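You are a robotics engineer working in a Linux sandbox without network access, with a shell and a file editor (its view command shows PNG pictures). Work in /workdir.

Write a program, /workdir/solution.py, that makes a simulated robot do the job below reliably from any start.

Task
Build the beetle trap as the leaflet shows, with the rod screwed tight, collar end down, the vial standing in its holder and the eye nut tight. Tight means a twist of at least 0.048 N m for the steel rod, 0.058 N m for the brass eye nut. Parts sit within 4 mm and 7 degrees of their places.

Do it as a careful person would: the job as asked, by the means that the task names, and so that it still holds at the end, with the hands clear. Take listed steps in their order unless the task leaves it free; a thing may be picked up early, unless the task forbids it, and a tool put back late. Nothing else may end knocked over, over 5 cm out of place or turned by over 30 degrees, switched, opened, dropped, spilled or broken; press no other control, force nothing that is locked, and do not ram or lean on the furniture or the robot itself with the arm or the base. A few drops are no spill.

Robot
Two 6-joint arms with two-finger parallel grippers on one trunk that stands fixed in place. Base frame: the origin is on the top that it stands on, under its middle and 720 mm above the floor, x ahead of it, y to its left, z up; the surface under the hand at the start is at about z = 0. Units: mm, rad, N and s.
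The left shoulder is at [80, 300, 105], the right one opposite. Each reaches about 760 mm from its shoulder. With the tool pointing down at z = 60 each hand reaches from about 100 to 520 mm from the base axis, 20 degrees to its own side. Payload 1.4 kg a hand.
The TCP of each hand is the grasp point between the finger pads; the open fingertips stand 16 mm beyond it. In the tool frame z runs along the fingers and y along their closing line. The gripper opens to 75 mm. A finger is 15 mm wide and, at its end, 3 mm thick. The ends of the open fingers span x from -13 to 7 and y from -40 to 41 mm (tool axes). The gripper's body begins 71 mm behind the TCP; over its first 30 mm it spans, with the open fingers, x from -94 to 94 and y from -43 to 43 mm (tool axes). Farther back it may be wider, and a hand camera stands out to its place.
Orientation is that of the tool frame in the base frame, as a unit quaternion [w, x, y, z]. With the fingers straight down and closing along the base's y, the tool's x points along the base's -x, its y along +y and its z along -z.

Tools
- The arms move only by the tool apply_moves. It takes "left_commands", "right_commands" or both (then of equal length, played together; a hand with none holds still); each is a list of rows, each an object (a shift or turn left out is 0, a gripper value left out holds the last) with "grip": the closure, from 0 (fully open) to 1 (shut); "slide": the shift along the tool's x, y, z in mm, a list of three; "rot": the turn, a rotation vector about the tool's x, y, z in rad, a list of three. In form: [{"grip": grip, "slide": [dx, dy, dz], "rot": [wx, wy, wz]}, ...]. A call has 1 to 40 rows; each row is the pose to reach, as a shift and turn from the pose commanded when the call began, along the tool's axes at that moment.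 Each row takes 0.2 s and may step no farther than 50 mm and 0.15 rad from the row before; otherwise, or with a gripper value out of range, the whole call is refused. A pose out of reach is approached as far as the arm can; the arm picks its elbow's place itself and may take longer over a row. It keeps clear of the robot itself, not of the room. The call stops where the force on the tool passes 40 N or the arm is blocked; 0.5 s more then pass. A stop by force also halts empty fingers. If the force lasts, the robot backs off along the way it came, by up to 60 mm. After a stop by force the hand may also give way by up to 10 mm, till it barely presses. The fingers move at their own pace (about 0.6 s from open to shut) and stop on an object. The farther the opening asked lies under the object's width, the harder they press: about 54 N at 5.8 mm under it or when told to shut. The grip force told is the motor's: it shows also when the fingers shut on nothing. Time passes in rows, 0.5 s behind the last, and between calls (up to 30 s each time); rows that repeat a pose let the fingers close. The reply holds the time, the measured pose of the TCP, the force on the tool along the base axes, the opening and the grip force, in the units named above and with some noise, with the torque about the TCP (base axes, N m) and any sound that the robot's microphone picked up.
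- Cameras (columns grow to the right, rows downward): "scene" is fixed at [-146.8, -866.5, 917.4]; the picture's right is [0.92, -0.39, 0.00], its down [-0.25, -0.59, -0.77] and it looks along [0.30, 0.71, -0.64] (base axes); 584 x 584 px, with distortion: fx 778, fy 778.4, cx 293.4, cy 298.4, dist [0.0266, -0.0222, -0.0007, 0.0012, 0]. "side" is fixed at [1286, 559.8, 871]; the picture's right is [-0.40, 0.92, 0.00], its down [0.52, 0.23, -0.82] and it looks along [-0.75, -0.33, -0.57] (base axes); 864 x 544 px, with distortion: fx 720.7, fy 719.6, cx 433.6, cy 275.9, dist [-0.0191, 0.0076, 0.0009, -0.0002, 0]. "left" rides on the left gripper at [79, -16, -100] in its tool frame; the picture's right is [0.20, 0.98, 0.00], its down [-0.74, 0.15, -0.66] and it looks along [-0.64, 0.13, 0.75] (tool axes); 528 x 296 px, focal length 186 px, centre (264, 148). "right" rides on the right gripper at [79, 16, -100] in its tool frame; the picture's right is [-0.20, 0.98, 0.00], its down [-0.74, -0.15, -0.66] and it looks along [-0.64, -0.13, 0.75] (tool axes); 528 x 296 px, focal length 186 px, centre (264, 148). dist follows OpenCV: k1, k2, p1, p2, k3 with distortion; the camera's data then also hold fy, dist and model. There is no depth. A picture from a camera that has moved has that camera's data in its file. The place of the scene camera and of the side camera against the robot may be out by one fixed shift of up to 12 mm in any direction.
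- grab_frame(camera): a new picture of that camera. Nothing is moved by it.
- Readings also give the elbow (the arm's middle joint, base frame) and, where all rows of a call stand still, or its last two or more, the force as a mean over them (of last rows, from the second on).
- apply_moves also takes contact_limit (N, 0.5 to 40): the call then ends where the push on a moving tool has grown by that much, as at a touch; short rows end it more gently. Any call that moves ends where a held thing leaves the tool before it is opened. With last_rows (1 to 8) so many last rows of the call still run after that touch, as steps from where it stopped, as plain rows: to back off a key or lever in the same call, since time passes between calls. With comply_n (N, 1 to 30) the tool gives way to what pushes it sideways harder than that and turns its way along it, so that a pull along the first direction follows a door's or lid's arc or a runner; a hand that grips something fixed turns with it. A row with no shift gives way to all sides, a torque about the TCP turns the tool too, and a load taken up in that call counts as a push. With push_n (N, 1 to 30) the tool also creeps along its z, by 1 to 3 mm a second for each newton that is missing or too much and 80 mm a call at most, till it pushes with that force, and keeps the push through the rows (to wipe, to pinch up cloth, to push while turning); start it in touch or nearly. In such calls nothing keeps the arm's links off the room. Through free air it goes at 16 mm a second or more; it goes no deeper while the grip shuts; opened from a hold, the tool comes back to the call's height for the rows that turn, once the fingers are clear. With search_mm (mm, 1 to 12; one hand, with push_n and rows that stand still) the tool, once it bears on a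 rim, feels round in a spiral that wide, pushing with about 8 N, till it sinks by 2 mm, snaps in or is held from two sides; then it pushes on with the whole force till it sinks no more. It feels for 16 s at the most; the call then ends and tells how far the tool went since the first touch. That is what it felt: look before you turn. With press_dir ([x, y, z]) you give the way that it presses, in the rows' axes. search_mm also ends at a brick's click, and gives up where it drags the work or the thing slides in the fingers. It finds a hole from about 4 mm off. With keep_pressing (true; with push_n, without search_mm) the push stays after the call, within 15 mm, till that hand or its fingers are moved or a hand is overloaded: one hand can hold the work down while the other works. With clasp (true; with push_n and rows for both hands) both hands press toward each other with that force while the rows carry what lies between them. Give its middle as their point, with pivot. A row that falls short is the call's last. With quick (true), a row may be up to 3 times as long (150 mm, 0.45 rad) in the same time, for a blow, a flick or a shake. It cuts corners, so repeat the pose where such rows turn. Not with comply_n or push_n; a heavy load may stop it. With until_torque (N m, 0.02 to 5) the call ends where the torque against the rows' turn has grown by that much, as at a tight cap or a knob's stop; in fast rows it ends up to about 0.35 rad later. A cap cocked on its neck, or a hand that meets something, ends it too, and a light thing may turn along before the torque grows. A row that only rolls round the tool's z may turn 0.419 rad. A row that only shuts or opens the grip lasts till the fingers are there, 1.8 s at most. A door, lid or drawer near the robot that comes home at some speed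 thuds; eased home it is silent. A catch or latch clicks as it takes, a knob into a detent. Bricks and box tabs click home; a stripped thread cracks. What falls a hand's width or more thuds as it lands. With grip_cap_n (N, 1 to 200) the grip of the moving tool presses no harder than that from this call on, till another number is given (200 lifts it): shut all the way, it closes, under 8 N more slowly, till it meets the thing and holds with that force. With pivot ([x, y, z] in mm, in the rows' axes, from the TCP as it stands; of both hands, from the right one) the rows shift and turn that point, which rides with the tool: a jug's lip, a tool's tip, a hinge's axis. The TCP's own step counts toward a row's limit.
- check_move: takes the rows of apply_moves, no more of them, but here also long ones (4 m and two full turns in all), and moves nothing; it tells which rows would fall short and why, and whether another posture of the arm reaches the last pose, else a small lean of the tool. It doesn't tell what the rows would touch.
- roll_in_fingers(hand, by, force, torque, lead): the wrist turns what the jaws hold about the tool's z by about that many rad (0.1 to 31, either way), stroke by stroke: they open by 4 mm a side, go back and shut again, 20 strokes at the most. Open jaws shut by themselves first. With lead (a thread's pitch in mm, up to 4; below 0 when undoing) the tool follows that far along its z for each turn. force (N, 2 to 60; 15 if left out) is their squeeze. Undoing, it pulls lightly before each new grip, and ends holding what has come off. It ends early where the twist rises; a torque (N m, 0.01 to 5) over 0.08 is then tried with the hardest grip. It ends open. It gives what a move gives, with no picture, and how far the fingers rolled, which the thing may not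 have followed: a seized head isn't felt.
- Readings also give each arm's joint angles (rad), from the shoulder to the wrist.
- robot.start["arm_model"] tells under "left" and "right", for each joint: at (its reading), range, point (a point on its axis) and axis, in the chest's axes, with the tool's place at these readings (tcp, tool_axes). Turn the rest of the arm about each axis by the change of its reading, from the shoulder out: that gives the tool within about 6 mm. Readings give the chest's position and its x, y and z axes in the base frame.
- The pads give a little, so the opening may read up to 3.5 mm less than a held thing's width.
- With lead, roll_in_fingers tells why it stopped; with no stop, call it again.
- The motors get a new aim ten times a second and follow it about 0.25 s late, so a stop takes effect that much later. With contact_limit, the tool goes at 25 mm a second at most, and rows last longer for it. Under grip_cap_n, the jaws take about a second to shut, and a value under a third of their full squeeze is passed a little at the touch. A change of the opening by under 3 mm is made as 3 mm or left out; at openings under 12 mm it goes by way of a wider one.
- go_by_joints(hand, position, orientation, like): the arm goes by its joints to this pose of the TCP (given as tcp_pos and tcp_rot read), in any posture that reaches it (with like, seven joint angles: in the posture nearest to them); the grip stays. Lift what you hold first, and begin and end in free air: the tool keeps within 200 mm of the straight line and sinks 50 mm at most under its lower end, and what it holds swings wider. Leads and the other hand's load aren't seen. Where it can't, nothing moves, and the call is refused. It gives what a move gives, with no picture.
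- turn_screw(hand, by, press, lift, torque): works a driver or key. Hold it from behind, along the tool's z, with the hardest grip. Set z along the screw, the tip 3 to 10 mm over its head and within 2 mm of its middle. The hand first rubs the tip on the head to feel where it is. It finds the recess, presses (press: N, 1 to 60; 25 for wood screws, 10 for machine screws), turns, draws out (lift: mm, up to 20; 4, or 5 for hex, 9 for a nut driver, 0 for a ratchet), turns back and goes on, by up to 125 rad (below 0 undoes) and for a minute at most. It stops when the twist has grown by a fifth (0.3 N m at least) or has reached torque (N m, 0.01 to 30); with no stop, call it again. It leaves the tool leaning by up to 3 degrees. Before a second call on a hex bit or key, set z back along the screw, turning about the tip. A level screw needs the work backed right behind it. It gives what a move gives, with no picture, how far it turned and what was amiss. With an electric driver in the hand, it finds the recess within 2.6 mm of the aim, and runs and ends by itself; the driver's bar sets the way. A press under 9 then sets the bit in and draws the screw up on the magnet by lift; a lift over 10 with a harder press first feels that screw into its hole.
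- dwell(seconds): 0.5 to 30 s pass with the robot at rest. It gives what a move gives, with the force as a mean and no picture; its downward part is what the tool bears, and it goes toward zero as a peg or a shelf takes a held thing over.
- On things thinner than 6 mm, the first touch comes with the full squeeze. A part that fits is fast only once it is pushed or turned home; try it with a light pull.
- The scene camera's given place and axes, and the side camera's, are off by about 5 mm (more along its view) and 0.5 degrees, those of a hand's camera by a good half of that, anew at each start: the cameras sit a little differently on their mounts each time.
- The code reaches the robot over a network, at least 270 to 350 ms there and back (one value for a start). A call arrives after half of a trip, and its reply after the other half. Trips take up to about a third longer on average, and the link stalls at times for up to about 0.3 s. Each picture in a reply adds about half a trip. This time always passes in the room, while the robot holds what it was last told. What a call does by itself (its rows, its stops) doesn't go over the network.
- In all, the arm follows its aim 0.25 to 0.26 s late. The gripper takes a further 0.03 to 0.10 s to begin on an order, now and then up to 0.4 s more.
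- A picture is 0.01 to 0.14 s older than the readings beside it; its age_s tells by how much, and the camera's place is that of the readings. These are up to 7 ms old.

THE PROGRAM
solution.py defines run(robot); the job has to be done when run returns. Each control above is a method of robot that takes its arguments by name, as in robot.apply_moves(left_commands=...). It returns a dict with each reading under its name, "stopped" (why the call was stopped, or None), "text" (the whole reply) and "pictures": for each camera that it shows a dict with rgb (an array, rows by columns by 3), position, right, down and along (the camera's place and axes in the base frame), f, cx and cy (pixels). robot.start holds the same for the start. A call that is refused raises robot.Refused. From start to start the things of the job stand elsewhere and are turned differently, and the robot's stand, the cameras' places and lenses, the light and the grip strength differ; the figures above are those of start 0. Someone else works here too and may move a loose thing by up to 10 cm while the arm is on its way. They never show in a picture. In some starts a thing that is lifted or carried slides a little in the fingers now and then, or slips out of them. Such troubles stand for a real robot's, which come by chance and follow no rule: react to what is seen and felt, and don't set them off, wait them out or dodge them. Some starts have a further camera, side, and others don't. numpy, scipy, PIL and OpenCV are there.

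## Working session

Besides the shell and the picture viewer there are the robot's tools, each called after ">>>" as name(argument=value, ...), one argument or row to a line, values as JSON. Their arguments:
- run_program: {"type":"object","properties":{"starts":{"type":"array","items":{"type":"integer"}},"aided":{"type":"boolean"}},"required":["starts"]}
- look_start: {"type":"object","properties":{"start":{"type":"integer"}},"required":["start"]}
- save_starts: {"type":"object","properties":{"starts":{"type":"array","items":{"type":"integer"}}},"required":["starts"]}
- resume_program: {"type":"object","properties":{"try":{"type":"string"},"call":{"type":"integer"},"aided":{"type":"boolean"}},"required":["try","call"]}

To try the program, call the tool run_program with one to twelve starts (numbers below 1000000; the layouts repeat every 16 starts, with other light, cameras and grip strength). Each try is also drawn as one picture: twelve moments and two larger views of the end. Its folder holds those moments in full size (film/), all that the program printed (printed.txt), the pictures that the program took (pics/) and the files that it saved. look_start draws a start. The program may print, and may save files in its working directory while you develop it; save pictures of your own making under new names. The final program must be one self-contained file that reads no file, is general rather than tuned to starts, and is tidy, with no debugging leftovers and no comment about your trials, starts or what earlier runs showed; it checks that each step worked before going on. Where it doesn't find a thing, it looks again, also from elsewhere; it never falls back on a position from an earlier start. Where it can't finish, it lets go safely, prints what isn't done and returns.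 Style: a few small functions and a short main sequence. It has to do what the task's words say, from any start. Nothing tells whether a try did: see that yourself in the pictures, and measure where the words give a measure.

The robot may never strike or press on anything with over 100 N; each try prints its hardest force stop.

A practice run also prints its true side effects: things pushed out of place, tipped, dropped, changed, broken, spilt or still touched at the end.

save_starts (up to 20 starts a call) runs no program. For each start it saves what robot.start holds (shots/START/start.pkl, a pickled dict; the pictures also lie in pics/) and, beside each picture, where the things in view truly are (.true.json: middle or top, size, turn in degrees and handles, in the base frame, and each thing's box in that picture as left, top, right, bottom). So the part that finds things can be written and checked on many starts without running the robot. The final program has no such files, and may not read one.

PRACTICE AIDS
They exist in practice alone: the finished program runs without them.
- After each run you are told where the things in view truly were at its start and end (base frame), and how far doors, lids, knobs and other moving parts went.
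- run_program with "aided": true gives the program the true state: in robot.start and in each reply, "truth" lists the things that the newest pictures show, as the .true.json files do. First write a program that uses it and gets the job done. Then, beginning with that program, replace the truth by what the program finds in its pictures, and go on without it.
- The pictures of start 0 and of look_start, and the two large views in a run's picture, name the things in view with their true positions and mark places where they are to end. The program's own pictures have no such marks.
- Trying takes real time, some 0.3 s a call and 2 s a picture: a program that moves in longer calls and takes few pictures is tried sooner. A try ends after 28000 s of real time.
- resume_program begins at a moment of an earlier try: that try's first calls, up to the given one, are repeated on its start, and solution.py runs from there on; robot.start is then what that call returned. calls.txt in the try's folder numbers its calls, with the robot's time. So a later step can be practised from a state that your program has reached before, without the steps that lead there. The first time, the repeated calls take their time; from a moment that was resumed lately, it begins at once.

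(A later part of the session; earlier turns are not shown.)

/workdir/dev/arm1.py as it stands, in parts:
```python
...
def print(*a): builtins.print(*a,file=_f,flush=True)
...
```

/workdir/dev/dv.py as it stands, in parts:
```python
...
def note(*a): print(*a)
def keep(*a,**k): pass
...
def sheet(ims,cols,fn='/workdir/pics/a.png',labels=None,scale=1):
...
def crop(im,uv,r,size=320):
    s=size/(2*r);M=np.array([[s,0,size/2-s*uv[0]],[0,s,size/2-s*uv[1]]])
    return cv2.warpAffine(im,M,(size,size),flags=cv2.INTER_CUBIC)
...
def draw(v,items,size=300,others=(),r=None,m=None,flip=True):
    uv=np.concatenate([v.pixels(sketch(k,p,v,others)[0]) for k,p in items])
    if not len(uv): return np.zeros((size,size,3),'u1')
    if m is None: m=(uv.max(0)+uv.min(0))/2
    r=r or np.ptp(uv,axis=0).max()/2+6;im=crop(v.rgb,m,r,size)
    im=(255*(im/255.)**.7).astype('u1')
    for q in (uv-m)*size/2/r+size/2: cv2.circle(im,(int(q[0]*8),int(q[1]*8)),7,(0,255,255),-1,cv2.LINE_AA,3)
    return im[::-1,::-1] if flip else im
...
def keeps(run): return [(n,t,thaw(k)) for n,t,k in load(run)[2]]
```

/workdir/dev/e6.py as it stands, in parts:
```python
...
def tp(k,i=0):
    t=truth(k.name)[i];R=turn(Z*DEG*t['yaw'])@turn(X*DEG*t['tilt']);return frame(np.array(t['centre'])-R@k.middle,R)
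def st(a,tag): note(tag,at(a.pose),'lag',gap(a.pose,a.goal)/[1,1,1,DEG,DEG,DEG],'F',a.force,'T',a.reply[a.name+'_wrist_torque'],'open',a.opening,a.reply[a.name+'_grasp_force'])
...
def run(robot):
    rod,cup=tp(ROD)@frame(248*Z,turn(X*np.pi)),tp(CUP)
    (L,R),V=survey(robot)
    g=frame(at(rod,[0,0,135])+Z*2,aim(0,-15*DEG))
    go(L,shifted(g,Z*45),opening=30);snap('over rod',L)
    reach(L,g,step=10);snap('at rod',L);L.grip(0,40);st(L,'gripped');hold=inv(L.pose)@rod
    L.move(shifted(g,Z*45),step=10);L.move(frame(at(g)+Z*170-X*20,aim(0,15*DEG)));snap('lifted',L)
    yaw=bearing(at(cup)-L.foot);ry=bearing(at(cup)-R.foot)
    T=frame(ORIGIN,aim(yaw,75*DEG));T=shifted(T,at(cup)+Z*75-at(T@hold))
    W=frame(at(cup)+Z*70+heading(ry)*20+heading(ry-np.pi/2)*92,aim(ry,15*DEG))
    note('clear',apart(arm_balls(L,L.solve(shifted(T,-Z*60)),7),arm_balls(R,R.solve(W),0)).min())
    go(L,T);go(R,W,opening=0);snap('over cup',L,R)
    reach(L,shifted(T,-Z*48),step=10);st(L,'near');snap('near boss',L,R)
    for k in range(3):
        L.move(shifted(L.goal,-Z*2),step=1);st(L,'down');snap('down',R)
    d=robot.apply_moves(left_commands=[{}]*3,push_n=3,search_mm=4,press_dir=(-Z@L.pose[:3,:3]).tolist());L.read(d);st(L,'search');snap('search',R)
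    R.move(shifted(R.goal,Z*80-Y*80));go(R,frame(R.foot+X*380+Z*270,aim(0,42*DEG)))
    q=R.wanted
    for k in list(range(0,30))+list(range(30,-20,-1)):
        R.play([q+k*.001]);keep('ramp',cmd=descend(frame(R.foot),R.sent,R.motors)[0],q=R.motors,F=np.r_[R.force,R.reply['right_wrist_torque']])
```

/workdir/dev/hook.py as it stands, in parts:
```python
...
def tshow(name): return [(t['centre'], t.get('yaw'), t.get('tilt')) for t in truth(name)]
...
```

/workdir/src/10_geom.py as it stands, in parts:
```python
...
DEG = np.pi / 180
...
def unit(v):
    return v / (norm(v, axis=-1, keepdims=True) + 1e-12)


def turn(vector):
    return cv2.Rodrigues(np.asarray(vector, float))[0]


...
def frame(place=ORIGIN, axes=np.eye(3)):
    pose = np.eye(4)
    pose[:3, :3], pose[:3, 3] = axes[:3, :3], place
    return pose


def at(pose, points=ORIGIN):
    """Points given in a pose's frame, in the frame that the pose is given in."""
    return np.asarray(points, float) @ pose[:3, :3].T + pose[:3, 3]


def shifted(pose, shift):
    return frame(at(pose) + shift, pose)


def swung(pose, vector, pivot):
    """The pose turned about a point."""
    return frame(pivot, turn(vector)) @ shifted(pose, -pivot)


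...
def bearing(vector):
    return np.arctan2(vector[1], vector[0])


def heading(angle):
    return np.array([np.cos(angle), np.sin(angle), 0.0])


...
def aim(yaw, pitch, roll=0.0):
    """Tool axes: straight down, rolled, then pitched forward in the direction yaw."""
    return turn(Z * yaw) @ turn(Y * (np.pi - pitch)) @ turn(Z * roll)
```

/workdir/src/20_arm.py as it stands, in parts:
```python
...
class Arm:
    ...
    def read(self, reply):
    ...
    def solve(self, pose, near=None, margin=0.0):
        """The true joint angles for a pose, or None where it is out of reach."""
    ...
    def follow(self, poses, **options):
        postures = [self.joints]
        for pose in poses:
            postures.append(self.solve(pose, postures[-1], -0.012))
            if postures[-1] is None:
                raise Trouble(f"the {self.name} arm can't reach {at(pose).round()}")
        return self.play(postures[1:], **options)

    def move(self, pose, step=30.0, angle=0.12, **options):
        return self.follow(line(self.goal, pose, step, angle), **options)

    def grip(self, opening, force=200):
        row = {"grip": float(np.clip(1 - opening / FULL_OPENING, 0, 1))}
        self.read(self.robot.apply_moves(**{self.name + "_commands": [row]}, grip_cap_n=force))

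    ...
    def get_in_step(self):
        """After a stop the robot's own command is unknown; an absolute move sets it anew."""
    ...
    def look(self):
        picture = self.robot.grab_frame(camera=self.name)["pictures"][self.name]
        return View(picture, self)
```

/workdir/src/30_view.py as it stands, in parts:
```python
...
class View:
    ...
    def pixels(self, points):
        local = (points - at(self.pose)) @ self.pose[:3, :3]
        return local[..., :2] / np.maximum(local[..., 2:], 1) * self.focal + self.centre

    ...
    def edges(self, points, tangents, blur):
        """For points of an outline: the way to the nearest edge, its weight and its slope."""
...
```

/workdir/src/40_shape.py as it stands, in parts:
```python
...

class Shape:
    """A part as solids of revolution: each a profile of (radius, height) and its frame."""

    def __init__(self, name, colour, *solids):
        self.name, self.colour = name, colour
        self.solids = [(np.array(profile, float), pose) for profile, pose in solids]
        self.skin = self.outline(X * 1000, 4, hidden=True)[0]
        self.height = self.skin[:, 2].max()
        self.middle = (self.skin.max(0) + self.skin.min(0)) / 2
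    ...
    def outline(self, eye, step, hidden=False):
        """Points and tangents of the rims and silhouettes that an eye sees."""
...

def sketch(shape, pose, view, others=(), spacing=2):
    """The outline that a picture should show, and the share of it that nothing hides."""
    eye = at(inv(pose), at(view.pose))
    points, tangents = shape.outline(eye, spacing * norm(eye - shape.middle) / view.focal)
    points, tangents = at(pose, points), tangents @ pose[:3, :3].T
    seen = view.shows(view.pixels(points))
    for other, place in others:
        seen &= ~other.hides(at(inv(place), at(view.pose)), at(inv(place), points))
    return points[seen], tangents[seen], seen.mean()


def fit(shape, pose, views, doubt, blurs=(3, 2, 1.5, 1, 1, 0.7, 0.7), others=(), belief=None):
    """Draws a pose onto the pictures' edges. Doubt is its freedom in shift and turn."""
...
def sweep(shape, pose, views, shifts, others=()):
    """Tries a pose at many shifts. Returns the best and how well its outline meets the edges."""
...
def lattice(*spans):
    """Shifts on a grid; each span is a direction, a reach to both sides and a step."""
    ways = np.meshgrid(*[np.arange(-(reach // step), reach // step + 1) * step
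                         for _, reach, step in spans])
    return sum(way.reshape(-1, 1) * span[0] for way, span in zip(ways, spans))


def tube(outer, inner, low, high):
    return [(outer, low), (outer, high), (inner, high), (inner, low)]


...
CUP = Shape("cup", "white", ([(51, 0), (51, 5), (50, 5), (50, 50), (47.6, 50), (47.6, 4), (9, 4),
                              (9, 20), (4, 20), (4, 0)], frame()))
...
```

```bash
cd /workdir && python3 - <<'E'
s=open('dev/e6.py').read()
s=s[:s.index("    R.move(shifted(R.goal,Z*80")]+'''    for a in (L,R): a.read(d);a.sent=a.told;a.in_step=False
    def info(tag):
        v=R.look();keep(tag,v=v);c=fit(CUP,tp(CUP),[v],[5,5,.5,.005,.005,1])[0];note(tag,tshow('rod'),tshow('cup'),at(c));return c
    L.grip(25);L.get_in_step();c=info('released')
    def P(y,z=145): return frame(at(c)+Z*z,aim(yaw+y*DEG,65*DEG))
    L.move(P(0))
    for n in range(10):
        L.follow([P(y) for y in np.arange(0 if n==0 else -49,50,7)]);L.grip(0,20);st(L,'gripped');info('a')
        L.follow([P(y) for y in np.arange(49,-50,-7)]);st(L,'turned');L.grip(25);c=info('b')
'''
open('dev/e7.py','w').write(s)
E
./mk e7.py 010_start1 88 && ./py dev/dry.py 2>&1 | grep -E "Error|Trouble"
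```

```text
(no output)
```

>>> resume_program(
  try="010_start1",
  call=88,
  aided=true,
)

```text
start 1: the program ran to its end; ended at 283 s after 64 calls; force stops 0; side effects: trap rod is still touched; trap rod does not stay where it was left; picture: runs/011_start1/film.png
truly, at the start (base frame, mm): white collecting cup middle [360.0, 29.0, 25.0], turned 40.0 degrees; green strainer middle [123.0, -45.0, 8.0], turned 21.0 degrees; black spacer middle [243.0, -95.0, 8.0], turned -92.0 degrees; red funnel middle [194.0, 405.0, 16.0], turned -119.0 degrees; black spacer middle [374.0, -77.0, 8.0], turned -56.0 degrees; red funnel middle [365.0, 252.0, 24.0], turned -90.0 degrees; black spacer middle [223.0, -345.0, 16.0], turned 66.0 degrees; red funnel middle [448.0, 393.0, 21.0], turned -102.0 degrees; yellow lure holder middle [526.0, -397.0, 19.0], turned -46.0 degrees; brown lure vial middle [261.0, -379.0, 16.0], turned 85.0 degrees; white rain roof middle [427.0, -278.0, 19.0], turned 179.0 degrees; steel rod middle [367.0, 171.0, 24.0], turned -90.0 degrees; brass eye nut middle [486.0, -37.0, 9.0], turned 161.0 degrees; funnel board middle [365.0, 260.0, 15.0], turned -90.0 degrees; roof board middle [365.0, -230.0, 15.0], turned -90.0 degrees; beetle trap leaflet middle [616.0, 15.0, 133.0], turned -90.0 degrees
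truly, at the end (base frame, mm): white collecting cup middle [360.0, 29.0, 25.0], turned 40.0 degrees; green strainer middle [123.0, -45.0, 8.0], turned 21.0 degrees; black spacer middle [243.0, -95.0, 8.0], turned -92.0 degrees; red funnel middle [194.0, 405.0, 16.0], turned -119.0 degrees; black spacer middle [374.0, -77.0, 8.0], turned -56.0 degrees; red funnel middle [365.0, 252.0, 24.0], turned -90.0 degrees; black spacer middle [223.0, -345.0, 16.0], turned 66.0 degrees; red funnel middle [448.0, 393.0, 21.0], turned -102.0 degrees; yellow lure holder middle [526.0, -397.0, 19.0], turned -46.0 degrees; brown lure vial middle [261.0, -379.0, 16.0], turned 85.0 degrees; white rain roof middle [427.0, -278.0, 19.0], turned 179.0 degrees; steel rod middle [367.0, -37.0, 121.0], turned 160.0 degrees; brass eye nut middle [486.0, -37.0, 9.0], turned 161.0 degrees; beetle trap leaflet middle [616.0, 15.0, 133.0], turned -90.0 degrees; roof board middle [365.0, -230.0, 15.0], turned -90.0 degrees; funnel board middle [365.0, 260.0, 15.0], turned -90.0 degrees
```

```bash
cd /workdir && sed -n '/released/,$p' runs/011_start1/out.txt | cut -c1-190
```

```text
[91] released [([385.0, -22.0, 125.0], -145.0, 21)] [([360.0, 29.0, 25.0], 40.0, 0)] [359.73  28.64   0.05]
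[94] gripped [360.17  28.57 145.78] lag [-0.44  0.08 -0.72  0.04 -0.28 -0.16] F [-0.4  2.5  0.1] T [0.02, -0.01, 0.02] open 0.0 37.2
[95] a [([384.0, -23.0, 125.0], -140.0, 21)] [([360.0, 29.0, 25.0], 40.0, 0)] [359.67  28.71   0.03]
[96] turned [358.24  27.99 145.05] lag [ 1.47  0.64  0.01 -0.03  0.37  0.17] F [-9.2 -1.1 -3.5] T [0.04, -0.09, 0.17] open 0.0 37.0
[98] b [([384.0, -23.0, 125.0], -133.0, 21)] [([360.0, 29.0, 25.0], 40.0, 0)] [359.66  28.76   0.06]
[100] gripped [359.78  30.18 145.11] lag [-0.12 -1.4  -0.04  0.1  -0.11 -0.21] F [-0.2  0.3  0.7] T [0.02, 0.02, -0.01] open 0.0 38.3
[101] a [([383.0, -24.0, 125.0], -115.0, 21)] [([360.0, 29.0, 25.0], 40.0, 0)] [359.61  28.75   0.07]
[102] turned [358.04  27.62 143.44] lag [ 1.61  1.15  1.64 -0.34 -0.01  0.  ] F [2.  1.1 1.1] T [0.03, 0.03, -0.05] open 0.0 38.6
[104] b [([383.0, -24.0, 125.0], -111.0, 21)] [([360.0, 29.0, 25.0], 40.0, 0)] [359.64  28.67   0.17]
[106] gripped [360.04  30.82 145.75] lag [-0.4  -2.13 -0.56  0.18 -0.11  0.05] F [-0.2  1.2 -0.1] T [-0.03, 0.01, -0.04] open 0.0 27.8
[107] a [([382.0, -25.0, 124.0], -94.0, 22)] [([360.0, 29.0, 25.0], 40.0, 0)] [359.57  28.82   0.07]
[108] turned [358.34  28.39 145.45] lag [ 1.29  0.29 -0.27 -0.1   0.28  0.04] F [-8.6  0.1 -2.8] T [0.05, -0.04, 0.12] open 0.0 28.2
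[110] b [([381.0, -25.0, 124.0], -83.0, 22)] [([360.0, 29.0, 25.0], 40.0, 0)] [359.57  28.82   0.14]
[112] gripped [359.96  29.24 146.18] lag [-0.39 -0.41 -1.02  0.42 -0.09 -0.24] F [ 0.2 -1.2  0.3] T [0.01, -0.01, -0.01] open 0.0 38.1
[113] a [([381.0, -25.0, 124.0], -77.0, 22)] [([360.0, 29.0, 25.0], 40.0, 0)] [359.5   28.97   0.05]
[114] turned [359.04  27.81 144.52] lag [ 0.53  1.01  0.63 -0.41  0.03 -0.2 ] F [-3.5 -0.9 -2.5] T [0.01, -0.07, 0.08] open 0.0 38.3
[116] b [([380.0, -26.0, 124.0], -54.0, 22)] [([360.0, 29.0, 25.0], 40.0, 0)] [359.52  28.97   0.11]
[118] gripped [359.67  29.67 145.01] lag [-0.15 -0.68  0.1   0.23 -0.03  0.03] F [-0.2  2.  -0.7] T [0.01, 0.01, 0.0] open 0.0 30.3
[119] a [([379.0, -27.0, 124.0], -48.0, 22)] [([360.0, 29.0, 25.0], 40.0, 0)] [359.51  28.95   0.11]
[120] turned [359.34  27.7  144.93] lag [ 0.17  1.27  0.19 -0.12  0.26 -0.02] F [-7.6  0.1 -2.8] T [0.04, -0.04, 0.1] open 0.0 29.8
[122] b [([378.0, -28.0, 124.0], -25.0, 23)] [([360.0, 29.0, 25.0], 40.0, 0)] [359.49  28.97   0.15]
[124] gripped [360.19  30.69 144.12] lag [-0.7  -1.7   1.04  0.03 -0.05 -0.07] F [-0.7  1.3 -1. ] T [-0.02, 0.0, 0.03] open 0.0 38.4
[125] a [([378.0, -28.0, 124.0], -19.0, 23)] [([360.0, 29.0, 25.0], 40.0, 0)] [359.48  28.99   0.12]
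[126] turned [358.84  28.19 145.64] lag [ 0.64  0.79 -0.48 -0.12  0.43 -0.01] F [-4.9 -0.7 -1.1] T [0.02, -0.05, 0.12] open 0.0 38.3
[128] b [([377.0, -29.0, 123.0], 3.0, 23)] [([360.0, 29.0, 25.0], 40.0, 0)] [359.5   28.92   0.23]
[130] gripped [359.88  30.48 145.11] lag [-0.39 -1.54  0.13  0.   -0.07 -0.17] F [-1.3  1.1 -1.4] T [-0.01, 0.0, 0.05] open 0.0 29.7
[131] a [([376.0, -29.0, 123.0], 10.0, 23)] [([360.0, 29.0, 25.0], 40.0, 0)] [359.43  29.09   0.12]
[132] turned [357.44  28.6  144.75] lag [ 2.05  0.33  0.49 -0.31  0.13 -0.07] F [-8.6  0.1 -3.4] T [0.03, -0.06, 0.15] open 0.0 29.6
[134] b [([375.0, -31.0, 123.0], 33.0, 23)] [([360.0, 29.0, 25.0], 40.0, 0)] [359.45  29.01   0.22]
[136] gripped [359.38  29.49 144.8 ] lag [ 0.06 -0.47  0.43  0.06 -0.23  0.04] F [ 0.1  5.7 -1.6] T [-0.06, 0.03, -0.09] open 0.0 29.6
[137] a [([374.0, -31.0, 123.0], 39.0, 23)] [([360.0, 29.0, 25.0], 40.0, 0)] [359.42  29.05   0.17]
[138] turned [357.93  28.3  145.32] lag [ 1.51  0.71 -0.09 -0.16  0.45 -0.17] F [-7.3  0.9 -2.5] T [0.04, -0.07, 0.11] open 0.0 29.5
[140] b [([373.0, -32.0, 123.0], 64.0, 24)] [([360.0, 29.0, 25.0], 40.0, 0)] [359.41  29.     0.26]
[142] gripped [360.47  30.3  144.11] lag [-1.06 -1.29  1.16  0.16 -0.27 -0.16] F [-0.7  2.3  0.5] T [-0.02, 0.01, -0.04] open 0.0 30.0
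[143] a [([371.0, -33.0, 122.0], 93.0, 24)] [([360.0, 29.0, 25.0], 40.0, 0)] [359.37  29.09   0.17]
[144] turned [358.13  28.99 145.25] lag [ 1.27  0.01  0.02 -0.26  0.27 -0.17] F [-10.1  -0.2  -2.6] T [0.04, -0.09, 0.14] open 0.0 30.8
[146] b [([370.0, -34.0, 122.0], 102.0, 24)] [([360.0, 29.0, 25.0], 40.0, 0)] [359.39  29.11   0.23]
[148] gripped [359.42  31.68 145.13] lag [-0.03 -2.57  0.11  0.09 -0.11  0.09] F [-0.6  1.1 -0.8] T [0.01, 0.02, 0.01] open 0.0 38.1
[149] a [([369.0, -35.0, 122.0], 131.0, 25)] [([360.0, 29.0, 25.0], 40.0, 0)] [359.33  29.08   0.22]
[150] turned [358.64  28.49 145.25] lag [ 0.74  0.61 -0.01  0.05  0.34 -0.02] F [-5.1  0.3 -1.2] T [-0.01, -0.06, 0.08] open 0.0 38.7
[152] b [([367.0, -37.0, 121.0], 159.0, 25)] [([360.0, 29.0, 25.0], 40.0, 0)] [359.32  29.13   0.23]
[152] real 129 cpu 9
```

```bash
cd /workdir && python3 - <<'E'
s=open('dev/e7.py').read()
s=s[:s.index("    L.grip(25);L.get_in_step()")]+'''    L.get_in_step();c=info('in')
    def Q(y): return swung(shifted(T,at(c)+Z*4-at(T@hold)),Z*y*DEG,at(c))
    L.move(Q(0));st(L,'centred');info('c')
    L.follow([Q(y) for y in np.arange(0,57,7)]);st(L,'back');info('back')
    L.follow([Q(y) for y in np.arange(56,-57,-7)]);st(L,'fwd');info('fwd')
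    L.grip(14);info('released')
    def P(y,z=145): return frame(at(c)+Z*z,aim(yaw+y*DEG,75*DEG))
    for n in range(8):
        L.follow([P(y) for y in np.arange(-56,57,7)]);L.grip(0,20);st(L,'gripped');info('a')
        if L.opening<3:return
        L.follow([P(y) for y in np.arange(56,-57,-7)]);st(L,'turned');L.grip(25);c=info('b')
'''
open('dev/e7.py','w').write(s)
E
./mk e7.py 010_start1 88 && ./py dev/dry.py 2>&1 | grep -E "Error|Trouble"
```

```text
(no output)
```

>>> resume_program(
  try="010_start1",
  call=88,
  aided=true,
)

```text
start 1: the program ran to its end; ended at 176 s after 13 calls; force stops 0; side effects: none; picture: runs/012_start1/film.png
truly, at the start (base frame, mm): white collecting cup middle [360.0, 29.0, 25.0], turned 40.0 degrees; green strainer middle [123.0, -45.0, 8.0], turned 21.0 degrees; black spacer middle [243.0, -95.0, 8.0], turned -92.0 degrees; red funnel middle [194.0, 405.0, 16.0], turned -119.0 degrees; black spacer middle [374.0, -77.0, 8.0], turned -56.0 degrees; red funnel middle [365.0, 252.0, 24.0], turned -90.0 degrees; black spacer middle [223.0, -345.0, 16.0], turned 66.0 degrees; red funnel middle [448.0, 393.0, 21.0], turned -102.0 degrees; yellow lure holder middle [526.0, -397.0, 19.0], turned -46.0 degrees; brown lure vial middle [261.0, -379.0, 16.0], turned 85.0 degrees; white rain roof middle [427.0, -278.0, 19.0], turned 179.0 degrees; steel rod middle [367.0, 171.0, 24.0], turned -90.0 degrees; brass eye nut middle [486.0, -37.0, 9.0], turned 161.0 degrees; funnel board middle [365.0, 260.0, 15.0], turned -90.0 degrees; roof board middle [365.0, -230.0, 15.0], turned -90.0 degrees; beetle trap leaflet middle [616.0, 15.0, 133.0], turned -90.0 degrees
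truly, at the end (base frame, mm): white collecting cup middle [359.0, 30.0, 25.0], turned 39.0 degrees; green strainer middle [123.0, -45.0, 8.0], turned 21.0 degrees; black spacer middle [243.0, -95.0, 8.0], turned -92.0 degrees; red funnel middle [194.0, 405.0, 16.0], turned -119.0 degrees; black spacer middle [374.0, -77.0, 8.0], turned -56.0 degrees; red funnel middle [365.0, 252.0, 24.0], turned -90.0 degrees; black spacer middle [223.0, -345.0, 16.0], turned 66.0 degrees; red funnel middle [448.0, 393.0, 21.0], turned -102.0 degrees; yellow lure holder middle [526.0, -397.0, 19.0], turned -46.0 degrees; brown lure vial middle [261.0, -379.0, 16.0], turned 85.0 degrees; white rain roof middle [427.0, -278.0, 19.0], turned 179.0 degrees; steel rod middle [325.0, -51.0, 106.0], turned 172.0 degrees; brass eye nut middle [486.0, -37.0, 9.0], turned 161.0 degrees; beetle trap leaflet middle [616.0, 15.0, 133.0], turned -90.0 degrees; roof board middle [365.0, -230.0, 15.0], turned -90.0 degrees; funnel board middle [365.0, 260.0, 15.0], turned -90.0 degrees
```

```bash
cd /workdir && sed -n '/\] in /,$p' runs/012_start1/out.txt | cut -c1-190
```

```text
[90] in [([364.0, 22.0, 133.0], -147.0, 3)] [([360.0, 29.0, 25.0], 40.0, 0)] [359.75  28.55   0.01]
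[91] centred [359.76  25.83 144.13] lag [-1.65  3.31 -5.01  1.06  1.09  0.32] F [0.1 2.3 0.3] T [-0.16, -0.07, -0.12] open 6.8 46.8
[92] c [([361.0, 24.0, 133.0], -147.0, 3)] [([359.0, 30.0, 25.0], 40.0, 0)] [359.2   29.08  -0.02]
[93] back [360.58  25.47 144.4 ] lag [-2.24  2.06 -5.26  1.86  0.93 -0.26] F [ 1.4  7.  -0.6] T [-0.11, -0.01, -0.1] open 6.8 47.0
[94] back [([362.0, 25.0, 133.0], -91.0, 3)] [([359.0, 30.0, 25.0], 40.0, 0)] [359.22  29.12  -0.05]
[95] fwd [356.28  27.1  144.2 ] lag [ 3.03  3.15 -5.06  1.07  0.56  0.9 ] F [-8.1 -1.  -1.1] T [0.02, -0.04, 0.1] open 6.8 47.2
[96] fwd [([356.0, 24.0, 133.0], 156.0, 3)] [([359.0, 30.0, 25.0], 40.0, 0)] [359.19  29.18  -0.07]
[98] released [([325.0, -51.0, 106.0], 172.0, 39)] [([359.0, 30.0, 25.0], 39.0, 0)] [359.22  29.41   0.  ]
[100] gripped [360.69  29.47 146.81] lag [-0.95 -0.9  -1.78  0.14 -0.15  0.01] F [ 0.   3.  -0.9] T [-0.05, 0.03, -0.03] open 0.0 37.7
[101] a [([325.0, -51.0, 106.0], 172.0, 39)] [([359.0, 30.0, 25.0], 39.0, 0)] [359.23  29.34  -0.01]
[101] real 36 cpu 9
```

```bash
cd /workdir && ./py - <<'E'
from dv import *
K=keeps('012_start1');out=[]
for n,t,k in K[-8:]:
    v=k['v'];v=v[-1] if isinstance(v,list) else v
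    im=crop(v.rgb,v.pixels(np.array([360,29,24])),36,300)[::-1,::-1];out.append((255*(im/255)**.7).astype('u1'))
sheet(out,4,labels=[t for n,t,k in K[-8:]])
E
```

```text
(no output)
```

View /workdir/pics/a.png

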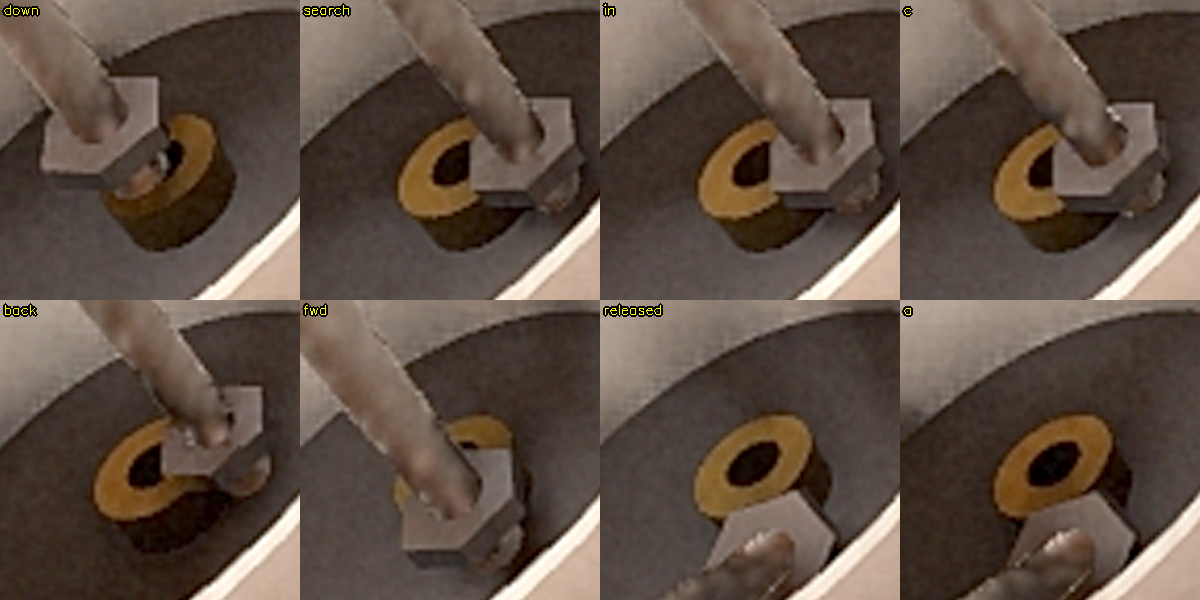

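```bash
cd /workdir && python3 - <<'E'
s=open('src/40_shape.py').read()
a=s.index("class Shape");b=s.index("def sketch")
s=s[:a]+'''def strokes(lines, step):
    """Points and tangents along straight lines."""
    for start, end in lines:
        points = np.linspace(start, end, int(norm(end - start) / step) + 3)[1:-1]
        yield points, 0 * points + end - start


class Lathe:
    """A solid of revolution, given by its profile of (radius, height)."""

    def __init__(self, profile, pose=frame()):
        self.pose = pose
        self.sides = np.c_[profile, np.roll(profile, -1, 0)].astype(float)

    def entry(self, eye, ways):
        """At which share of each way from the eye the solid is first met."""
        r0, z0, r1, z1 = self.sides.T[..., None]
        share = (z0 - eye[2]) / ways[:, 2]
        radius = np.hypot(eye[0] + share * ways[:, 0], eye[1] + share * ways[:, 1])
        shares = [np.where((z0 == z1) & ((radius - r0) * (radius - r1) <= 0), share, 0)]
        taper = (r1 - r0) / (z1 - z0)
        m, n = r0 + taper * (eye[2] - z0), taper * ways[:, 2]
        a, b = (ways[:, :2] ** 2).sum(1) - n * n, ways[:, :2] @ eye[:2] - m * n
        root = np.sqrt(b * b - a * (eye[:2] @ eye[:2] - m * m))
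        for share in ((-b - root) / a, (-b + root) / a):
            z = eye[2] + share * ways[:, 2]
            shares.append(np.where((z - z0) * (z - z1) <= 0, share, 0))
        shares = np.concatenate(shares)
        return np.where(shares > 0, shares, np.inf).min(0)

    def lines(self, eye, step):
        for r0, z0, r1, z1 in self.sides[self.sides[:, 0] > 0]:
            angles = np.linspace(0, 2 * np.pi, max(8, int(2 * np.pi * r0 / step)), False)
            spokes = np.column_stack([np.cos(angles), np.sin(angles), 0 * angles])
            yield r0 * spokes + z0 * Z, spokes[:, [1, 0, 2]] * [-1, 1, 0]
            if z1 > z0:
                cosine = (r0 + (r1 - r0) / (z1 - z0) * (eye[2] - z0)) / (norm(eye[:2]) + 1e-6)
                spokes = [heading(bearing(eye) + sign * np.arccos(cosine))
                          for sign in (-1, 1) if abs(cosine) < 1]
                yield from strokes([(r0 * s + z0 * Z, r1 * s + z1 * Z) for s in spokes], step)


class Prism:
    """An upright convex prism, given by its corners in counter-clockwise order."""

    def __init__(self, corners, low, high, pose=frame()):
        self.pose = pose
        foot, top = (np.c_[corners, np.full(len(corners), float(z))] for z in (low, high))
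        self.normals = np.r_[np.cross(np.roll(foot, -1, 0) - foot, Z), [-Z, Z]]
        self.limits = np.r_[(self.normals[:-2] * foot).sum(1), -low, high]
        self.edges = [*zip(foot, top), *zip(foot, np.roll(foot, 1, 0)),
                      *zip(top, np.roll(top, 1, 0))]

    def entry(self, eye, ways):
        speeds = ways @ self.normals.T
        shares = (self.limits - self.normals @ eye) / speeds
        first = np.where(speeds < 0, shares, 0).max(1)
        last = np.where(speeds > 0, shares, np.inf).min(1)
        return np.where((0 < first) & (first < last), first, np.inf)

    def lines(self, _, step):
        return strokes(self.edges, step)


class Shape:
    """A kind of thing, made of solids."""

    def __init__(self, name, colour, *solids):
        self.name, self.colour, self.solids = name, colour, solids
        self.skin = self.lines(X * 1000, 4)[0]
        self.height = self.skin[:, 2].max()
        self.middle = ((self.skin.max(0) + self.skin.min(0)) / 2).round(1)

    def lines(self, eye, step):
        """Points and tangents of all rims and of the silhouettes for an eye."""
        pieces = [(at(solid.pose, points), tangents @ solid.pose[:3, :3].T) for solid in self.solids
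                  for points, tangents in solid.lines(at(inv(solid.pose), eye), step)]
        return [np.concatenate(column) for column in zip(*pieces)]

    def entry(self, eye, points):
        with np.errstate(all="ignore"):
            return np.min([solid.entry(at(inv(solid.pose), eye), (points - eye) @ solid.pose[:3, :3])
                           for solid in self.solids], axis=0)

    def hides(self, eye, points):
        return (1 - self.entry(eye, points)) * norm(points - eye, axis=1) > 0.05


'''+s[b:]
s=s.replace('''    points, tangents = shape.outline(eye, spacing * norm(eye - shape.middle) / view.focal)
    points, tangents = at(pose, points), tangents @ pose[:3, :3].T
''','''    points, tangents = shape.lines(eye, spacing * norm(eye - shape.middle) / view.focal)
    front = ~shape.hides(eye, points)
    points, tangents = at(pose, points[front]), tangents[front] @ pose[:3, :3].T
''')
s=s[:s.index("def tube")]+'''def tube(outer, inner, low, high, pose=frame()):
    return Lathe([(outer, low), (outer, high), (inner, high), (inner, low)], pose)


def polygon(radius, count):
    return [radius * heading(2 * np.pi * k / count)[:2] for k in range(count)]


BORE = 4.2
SOCKET = frame([27, 0, 3.5])
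CUP = Shape("cup", "white", Lathe([(51, 0), (51, 5), (50, 5), (50, 50), (47.6, 50), (47.6, 4),
                                   (9, 4), (9, 20), (4, 20), (4, 0)]))
ROD = Shape("rod", "steel", tube(3.8, 0, 0, 248), Prism(polygon(9.8, 6), 11, 17))
STRAINER = Shape("strainer", "green",
                 Lathe([(33.5, 0), (33.5, 3), (8.5, 3), (8.5, 15), (BORE, 15), (BORE, 0)]))
SPACER = Shape("spacer", "black", tube(10, BORE, 0, 16))
FUNNEL = Shape("funnel", "red", Lathe([(23, 0), (45, 32), (43, 32), (21, 0)]), tube(8, BORE, 0, 32))
HOLDER = Shape("holder", "yellow", tube(8, BORE, 0, 38),
               Lathe([(0, 0), (13, 0), (13, 15), (9.4, 15), (9.4, 3.5), (0, 3.5)], frame(27 * X)))
VIAL = Shape("vial", "white", Lathe([(0, 0), (8, 0), (8, 23), (7.4, 23), (7.4, 31), (0, 31)]))
ROOF = Shape("roof", "white", Lathe([(60, 1.5), (11.7, 9), (11.7, 22), (BORE, 22), (BORE, 0)]))
NUT = Shape("eye nut", "brass",
            Lathe([(0, 10), (4, 10), (4, 0), (12, 0), (12, 14.5), (7.6, 18.7), (0, 18.7)]),
            tube(13, 9.5, -2.7, 2.7, frame(30 * Z, turn(X * np.pi / 2))))
'''
open('src/40_shape.py','w').write(s)
E
cat >> dev/dv.py <<'E'
def dims(make,a,groups,blurs=(2,1.5,1,1,.7,.7),pri=1.):
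    """groups: list of [pose, views, doubt, others]; fits the dimensions a of make(a)"""
    from scipy.spatial import cKDTree
    a=np.array(a,float);a0=a.copy()
    for blur in blurs:
        S=make(a);H=np.eye(len(a))/pri**2;g=H@(a0-a);alt=[make(a+e*.1) for e in np.eye(len(a))]
        for G in groups:
            pose,V,doubt,oth=G;G[0]=pose=fit(S,pose,V,doubt,(blur,blur),oth)[0];A=[];B=[];D=[]
            for v in V:
                P,T,_=sketch(S,pose,v,oth)
                if not len(P):continue
                d,w,J=v.edges(P,T,blur);w=np.sqrt(w)[:,None];col=[];eye=at(inv(pose),at(v.pose))
                for s in [S]+alt:
                    Q,U=s.lines(eye,.3);Q=at(pose,Q);U=unit(U@pose[:3,:3].T);i=cKDTree(Q).query(P)[1];e=Q[i]-P;col.append(((e-U[i]*(e*U[i]).sum(1)[:,None])*J).sum(1))
                A.append((np.array(col[1:])-col[0]).T/.1*w);B.append(np.c_[J,np.cross(P-at(pose,S.middle),J)]*w);D.append(d*w[:,0])
            A,B,D=map(np.concatenate,(A,B,D));K=A.T@B@inv(B.T@B+np.diag(np.array(doubt,float)**-2*.1));H=H+A.T@A-K@B.T@A;g=g+A.T@D-K@B.T@D
        a=a+np.linalg.solve(H,g)
    return a
E
./py - <<'E'
from dv import *
K=keeps('009_start1');G=[]
make=lambda a:Shape('rod','',tube(a[0],0,0,248),Prism(polygon(a[1],6),a[2],a[3]))
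for (n,t,k),z in zip(K[3:],(64,22,22,20,20,20,20,20)):
    v=k['v'][-1]
    p,s=max((sweep(ROD,frame([358,29,z],turn(Z*y*DEG)),[v],lattice((X,10,.7),(Y,10,.7))) for y in range(0,60,10)),key=lambda r:r[1])
    G.append([p,[v],[5,5,.02,.03,.03,.3],[]])
a=dims(make,[3.8,9.8,11,17],G);print(a)
for g in G:print(at(g[0]),at(g[0],Z*124))
sheet([draw(g[1][0],[(make(a),g[0])],380,r=40,m=g[1][0].pixels(at(g[0],Z*15))) for g in G[:4]],4)
E
```

```text
[ 3.78  9.15 10.74 16.28]
[353.5   38.18  64.14] [357.8   34.03 188.  ]
[355.93  35.87  22.43] [357.08  25.66 146.  ]
[357.34  33.78  22.3 ] [358.24  25.25 146.  ]
[356.82  28.81  20.02] [357.96  26.56 144.  ]
[357.07  28.85  20.03] [358.24  26.53 144.  ]
[359.5   32.42  20.2 ] [358.97  25.49 144.  ]
[359.99  26.07  20.  ] [359.63  25.64 144.  ]
[360.99  25.12  20.  ] [359.89  25.26 144.  ]
```

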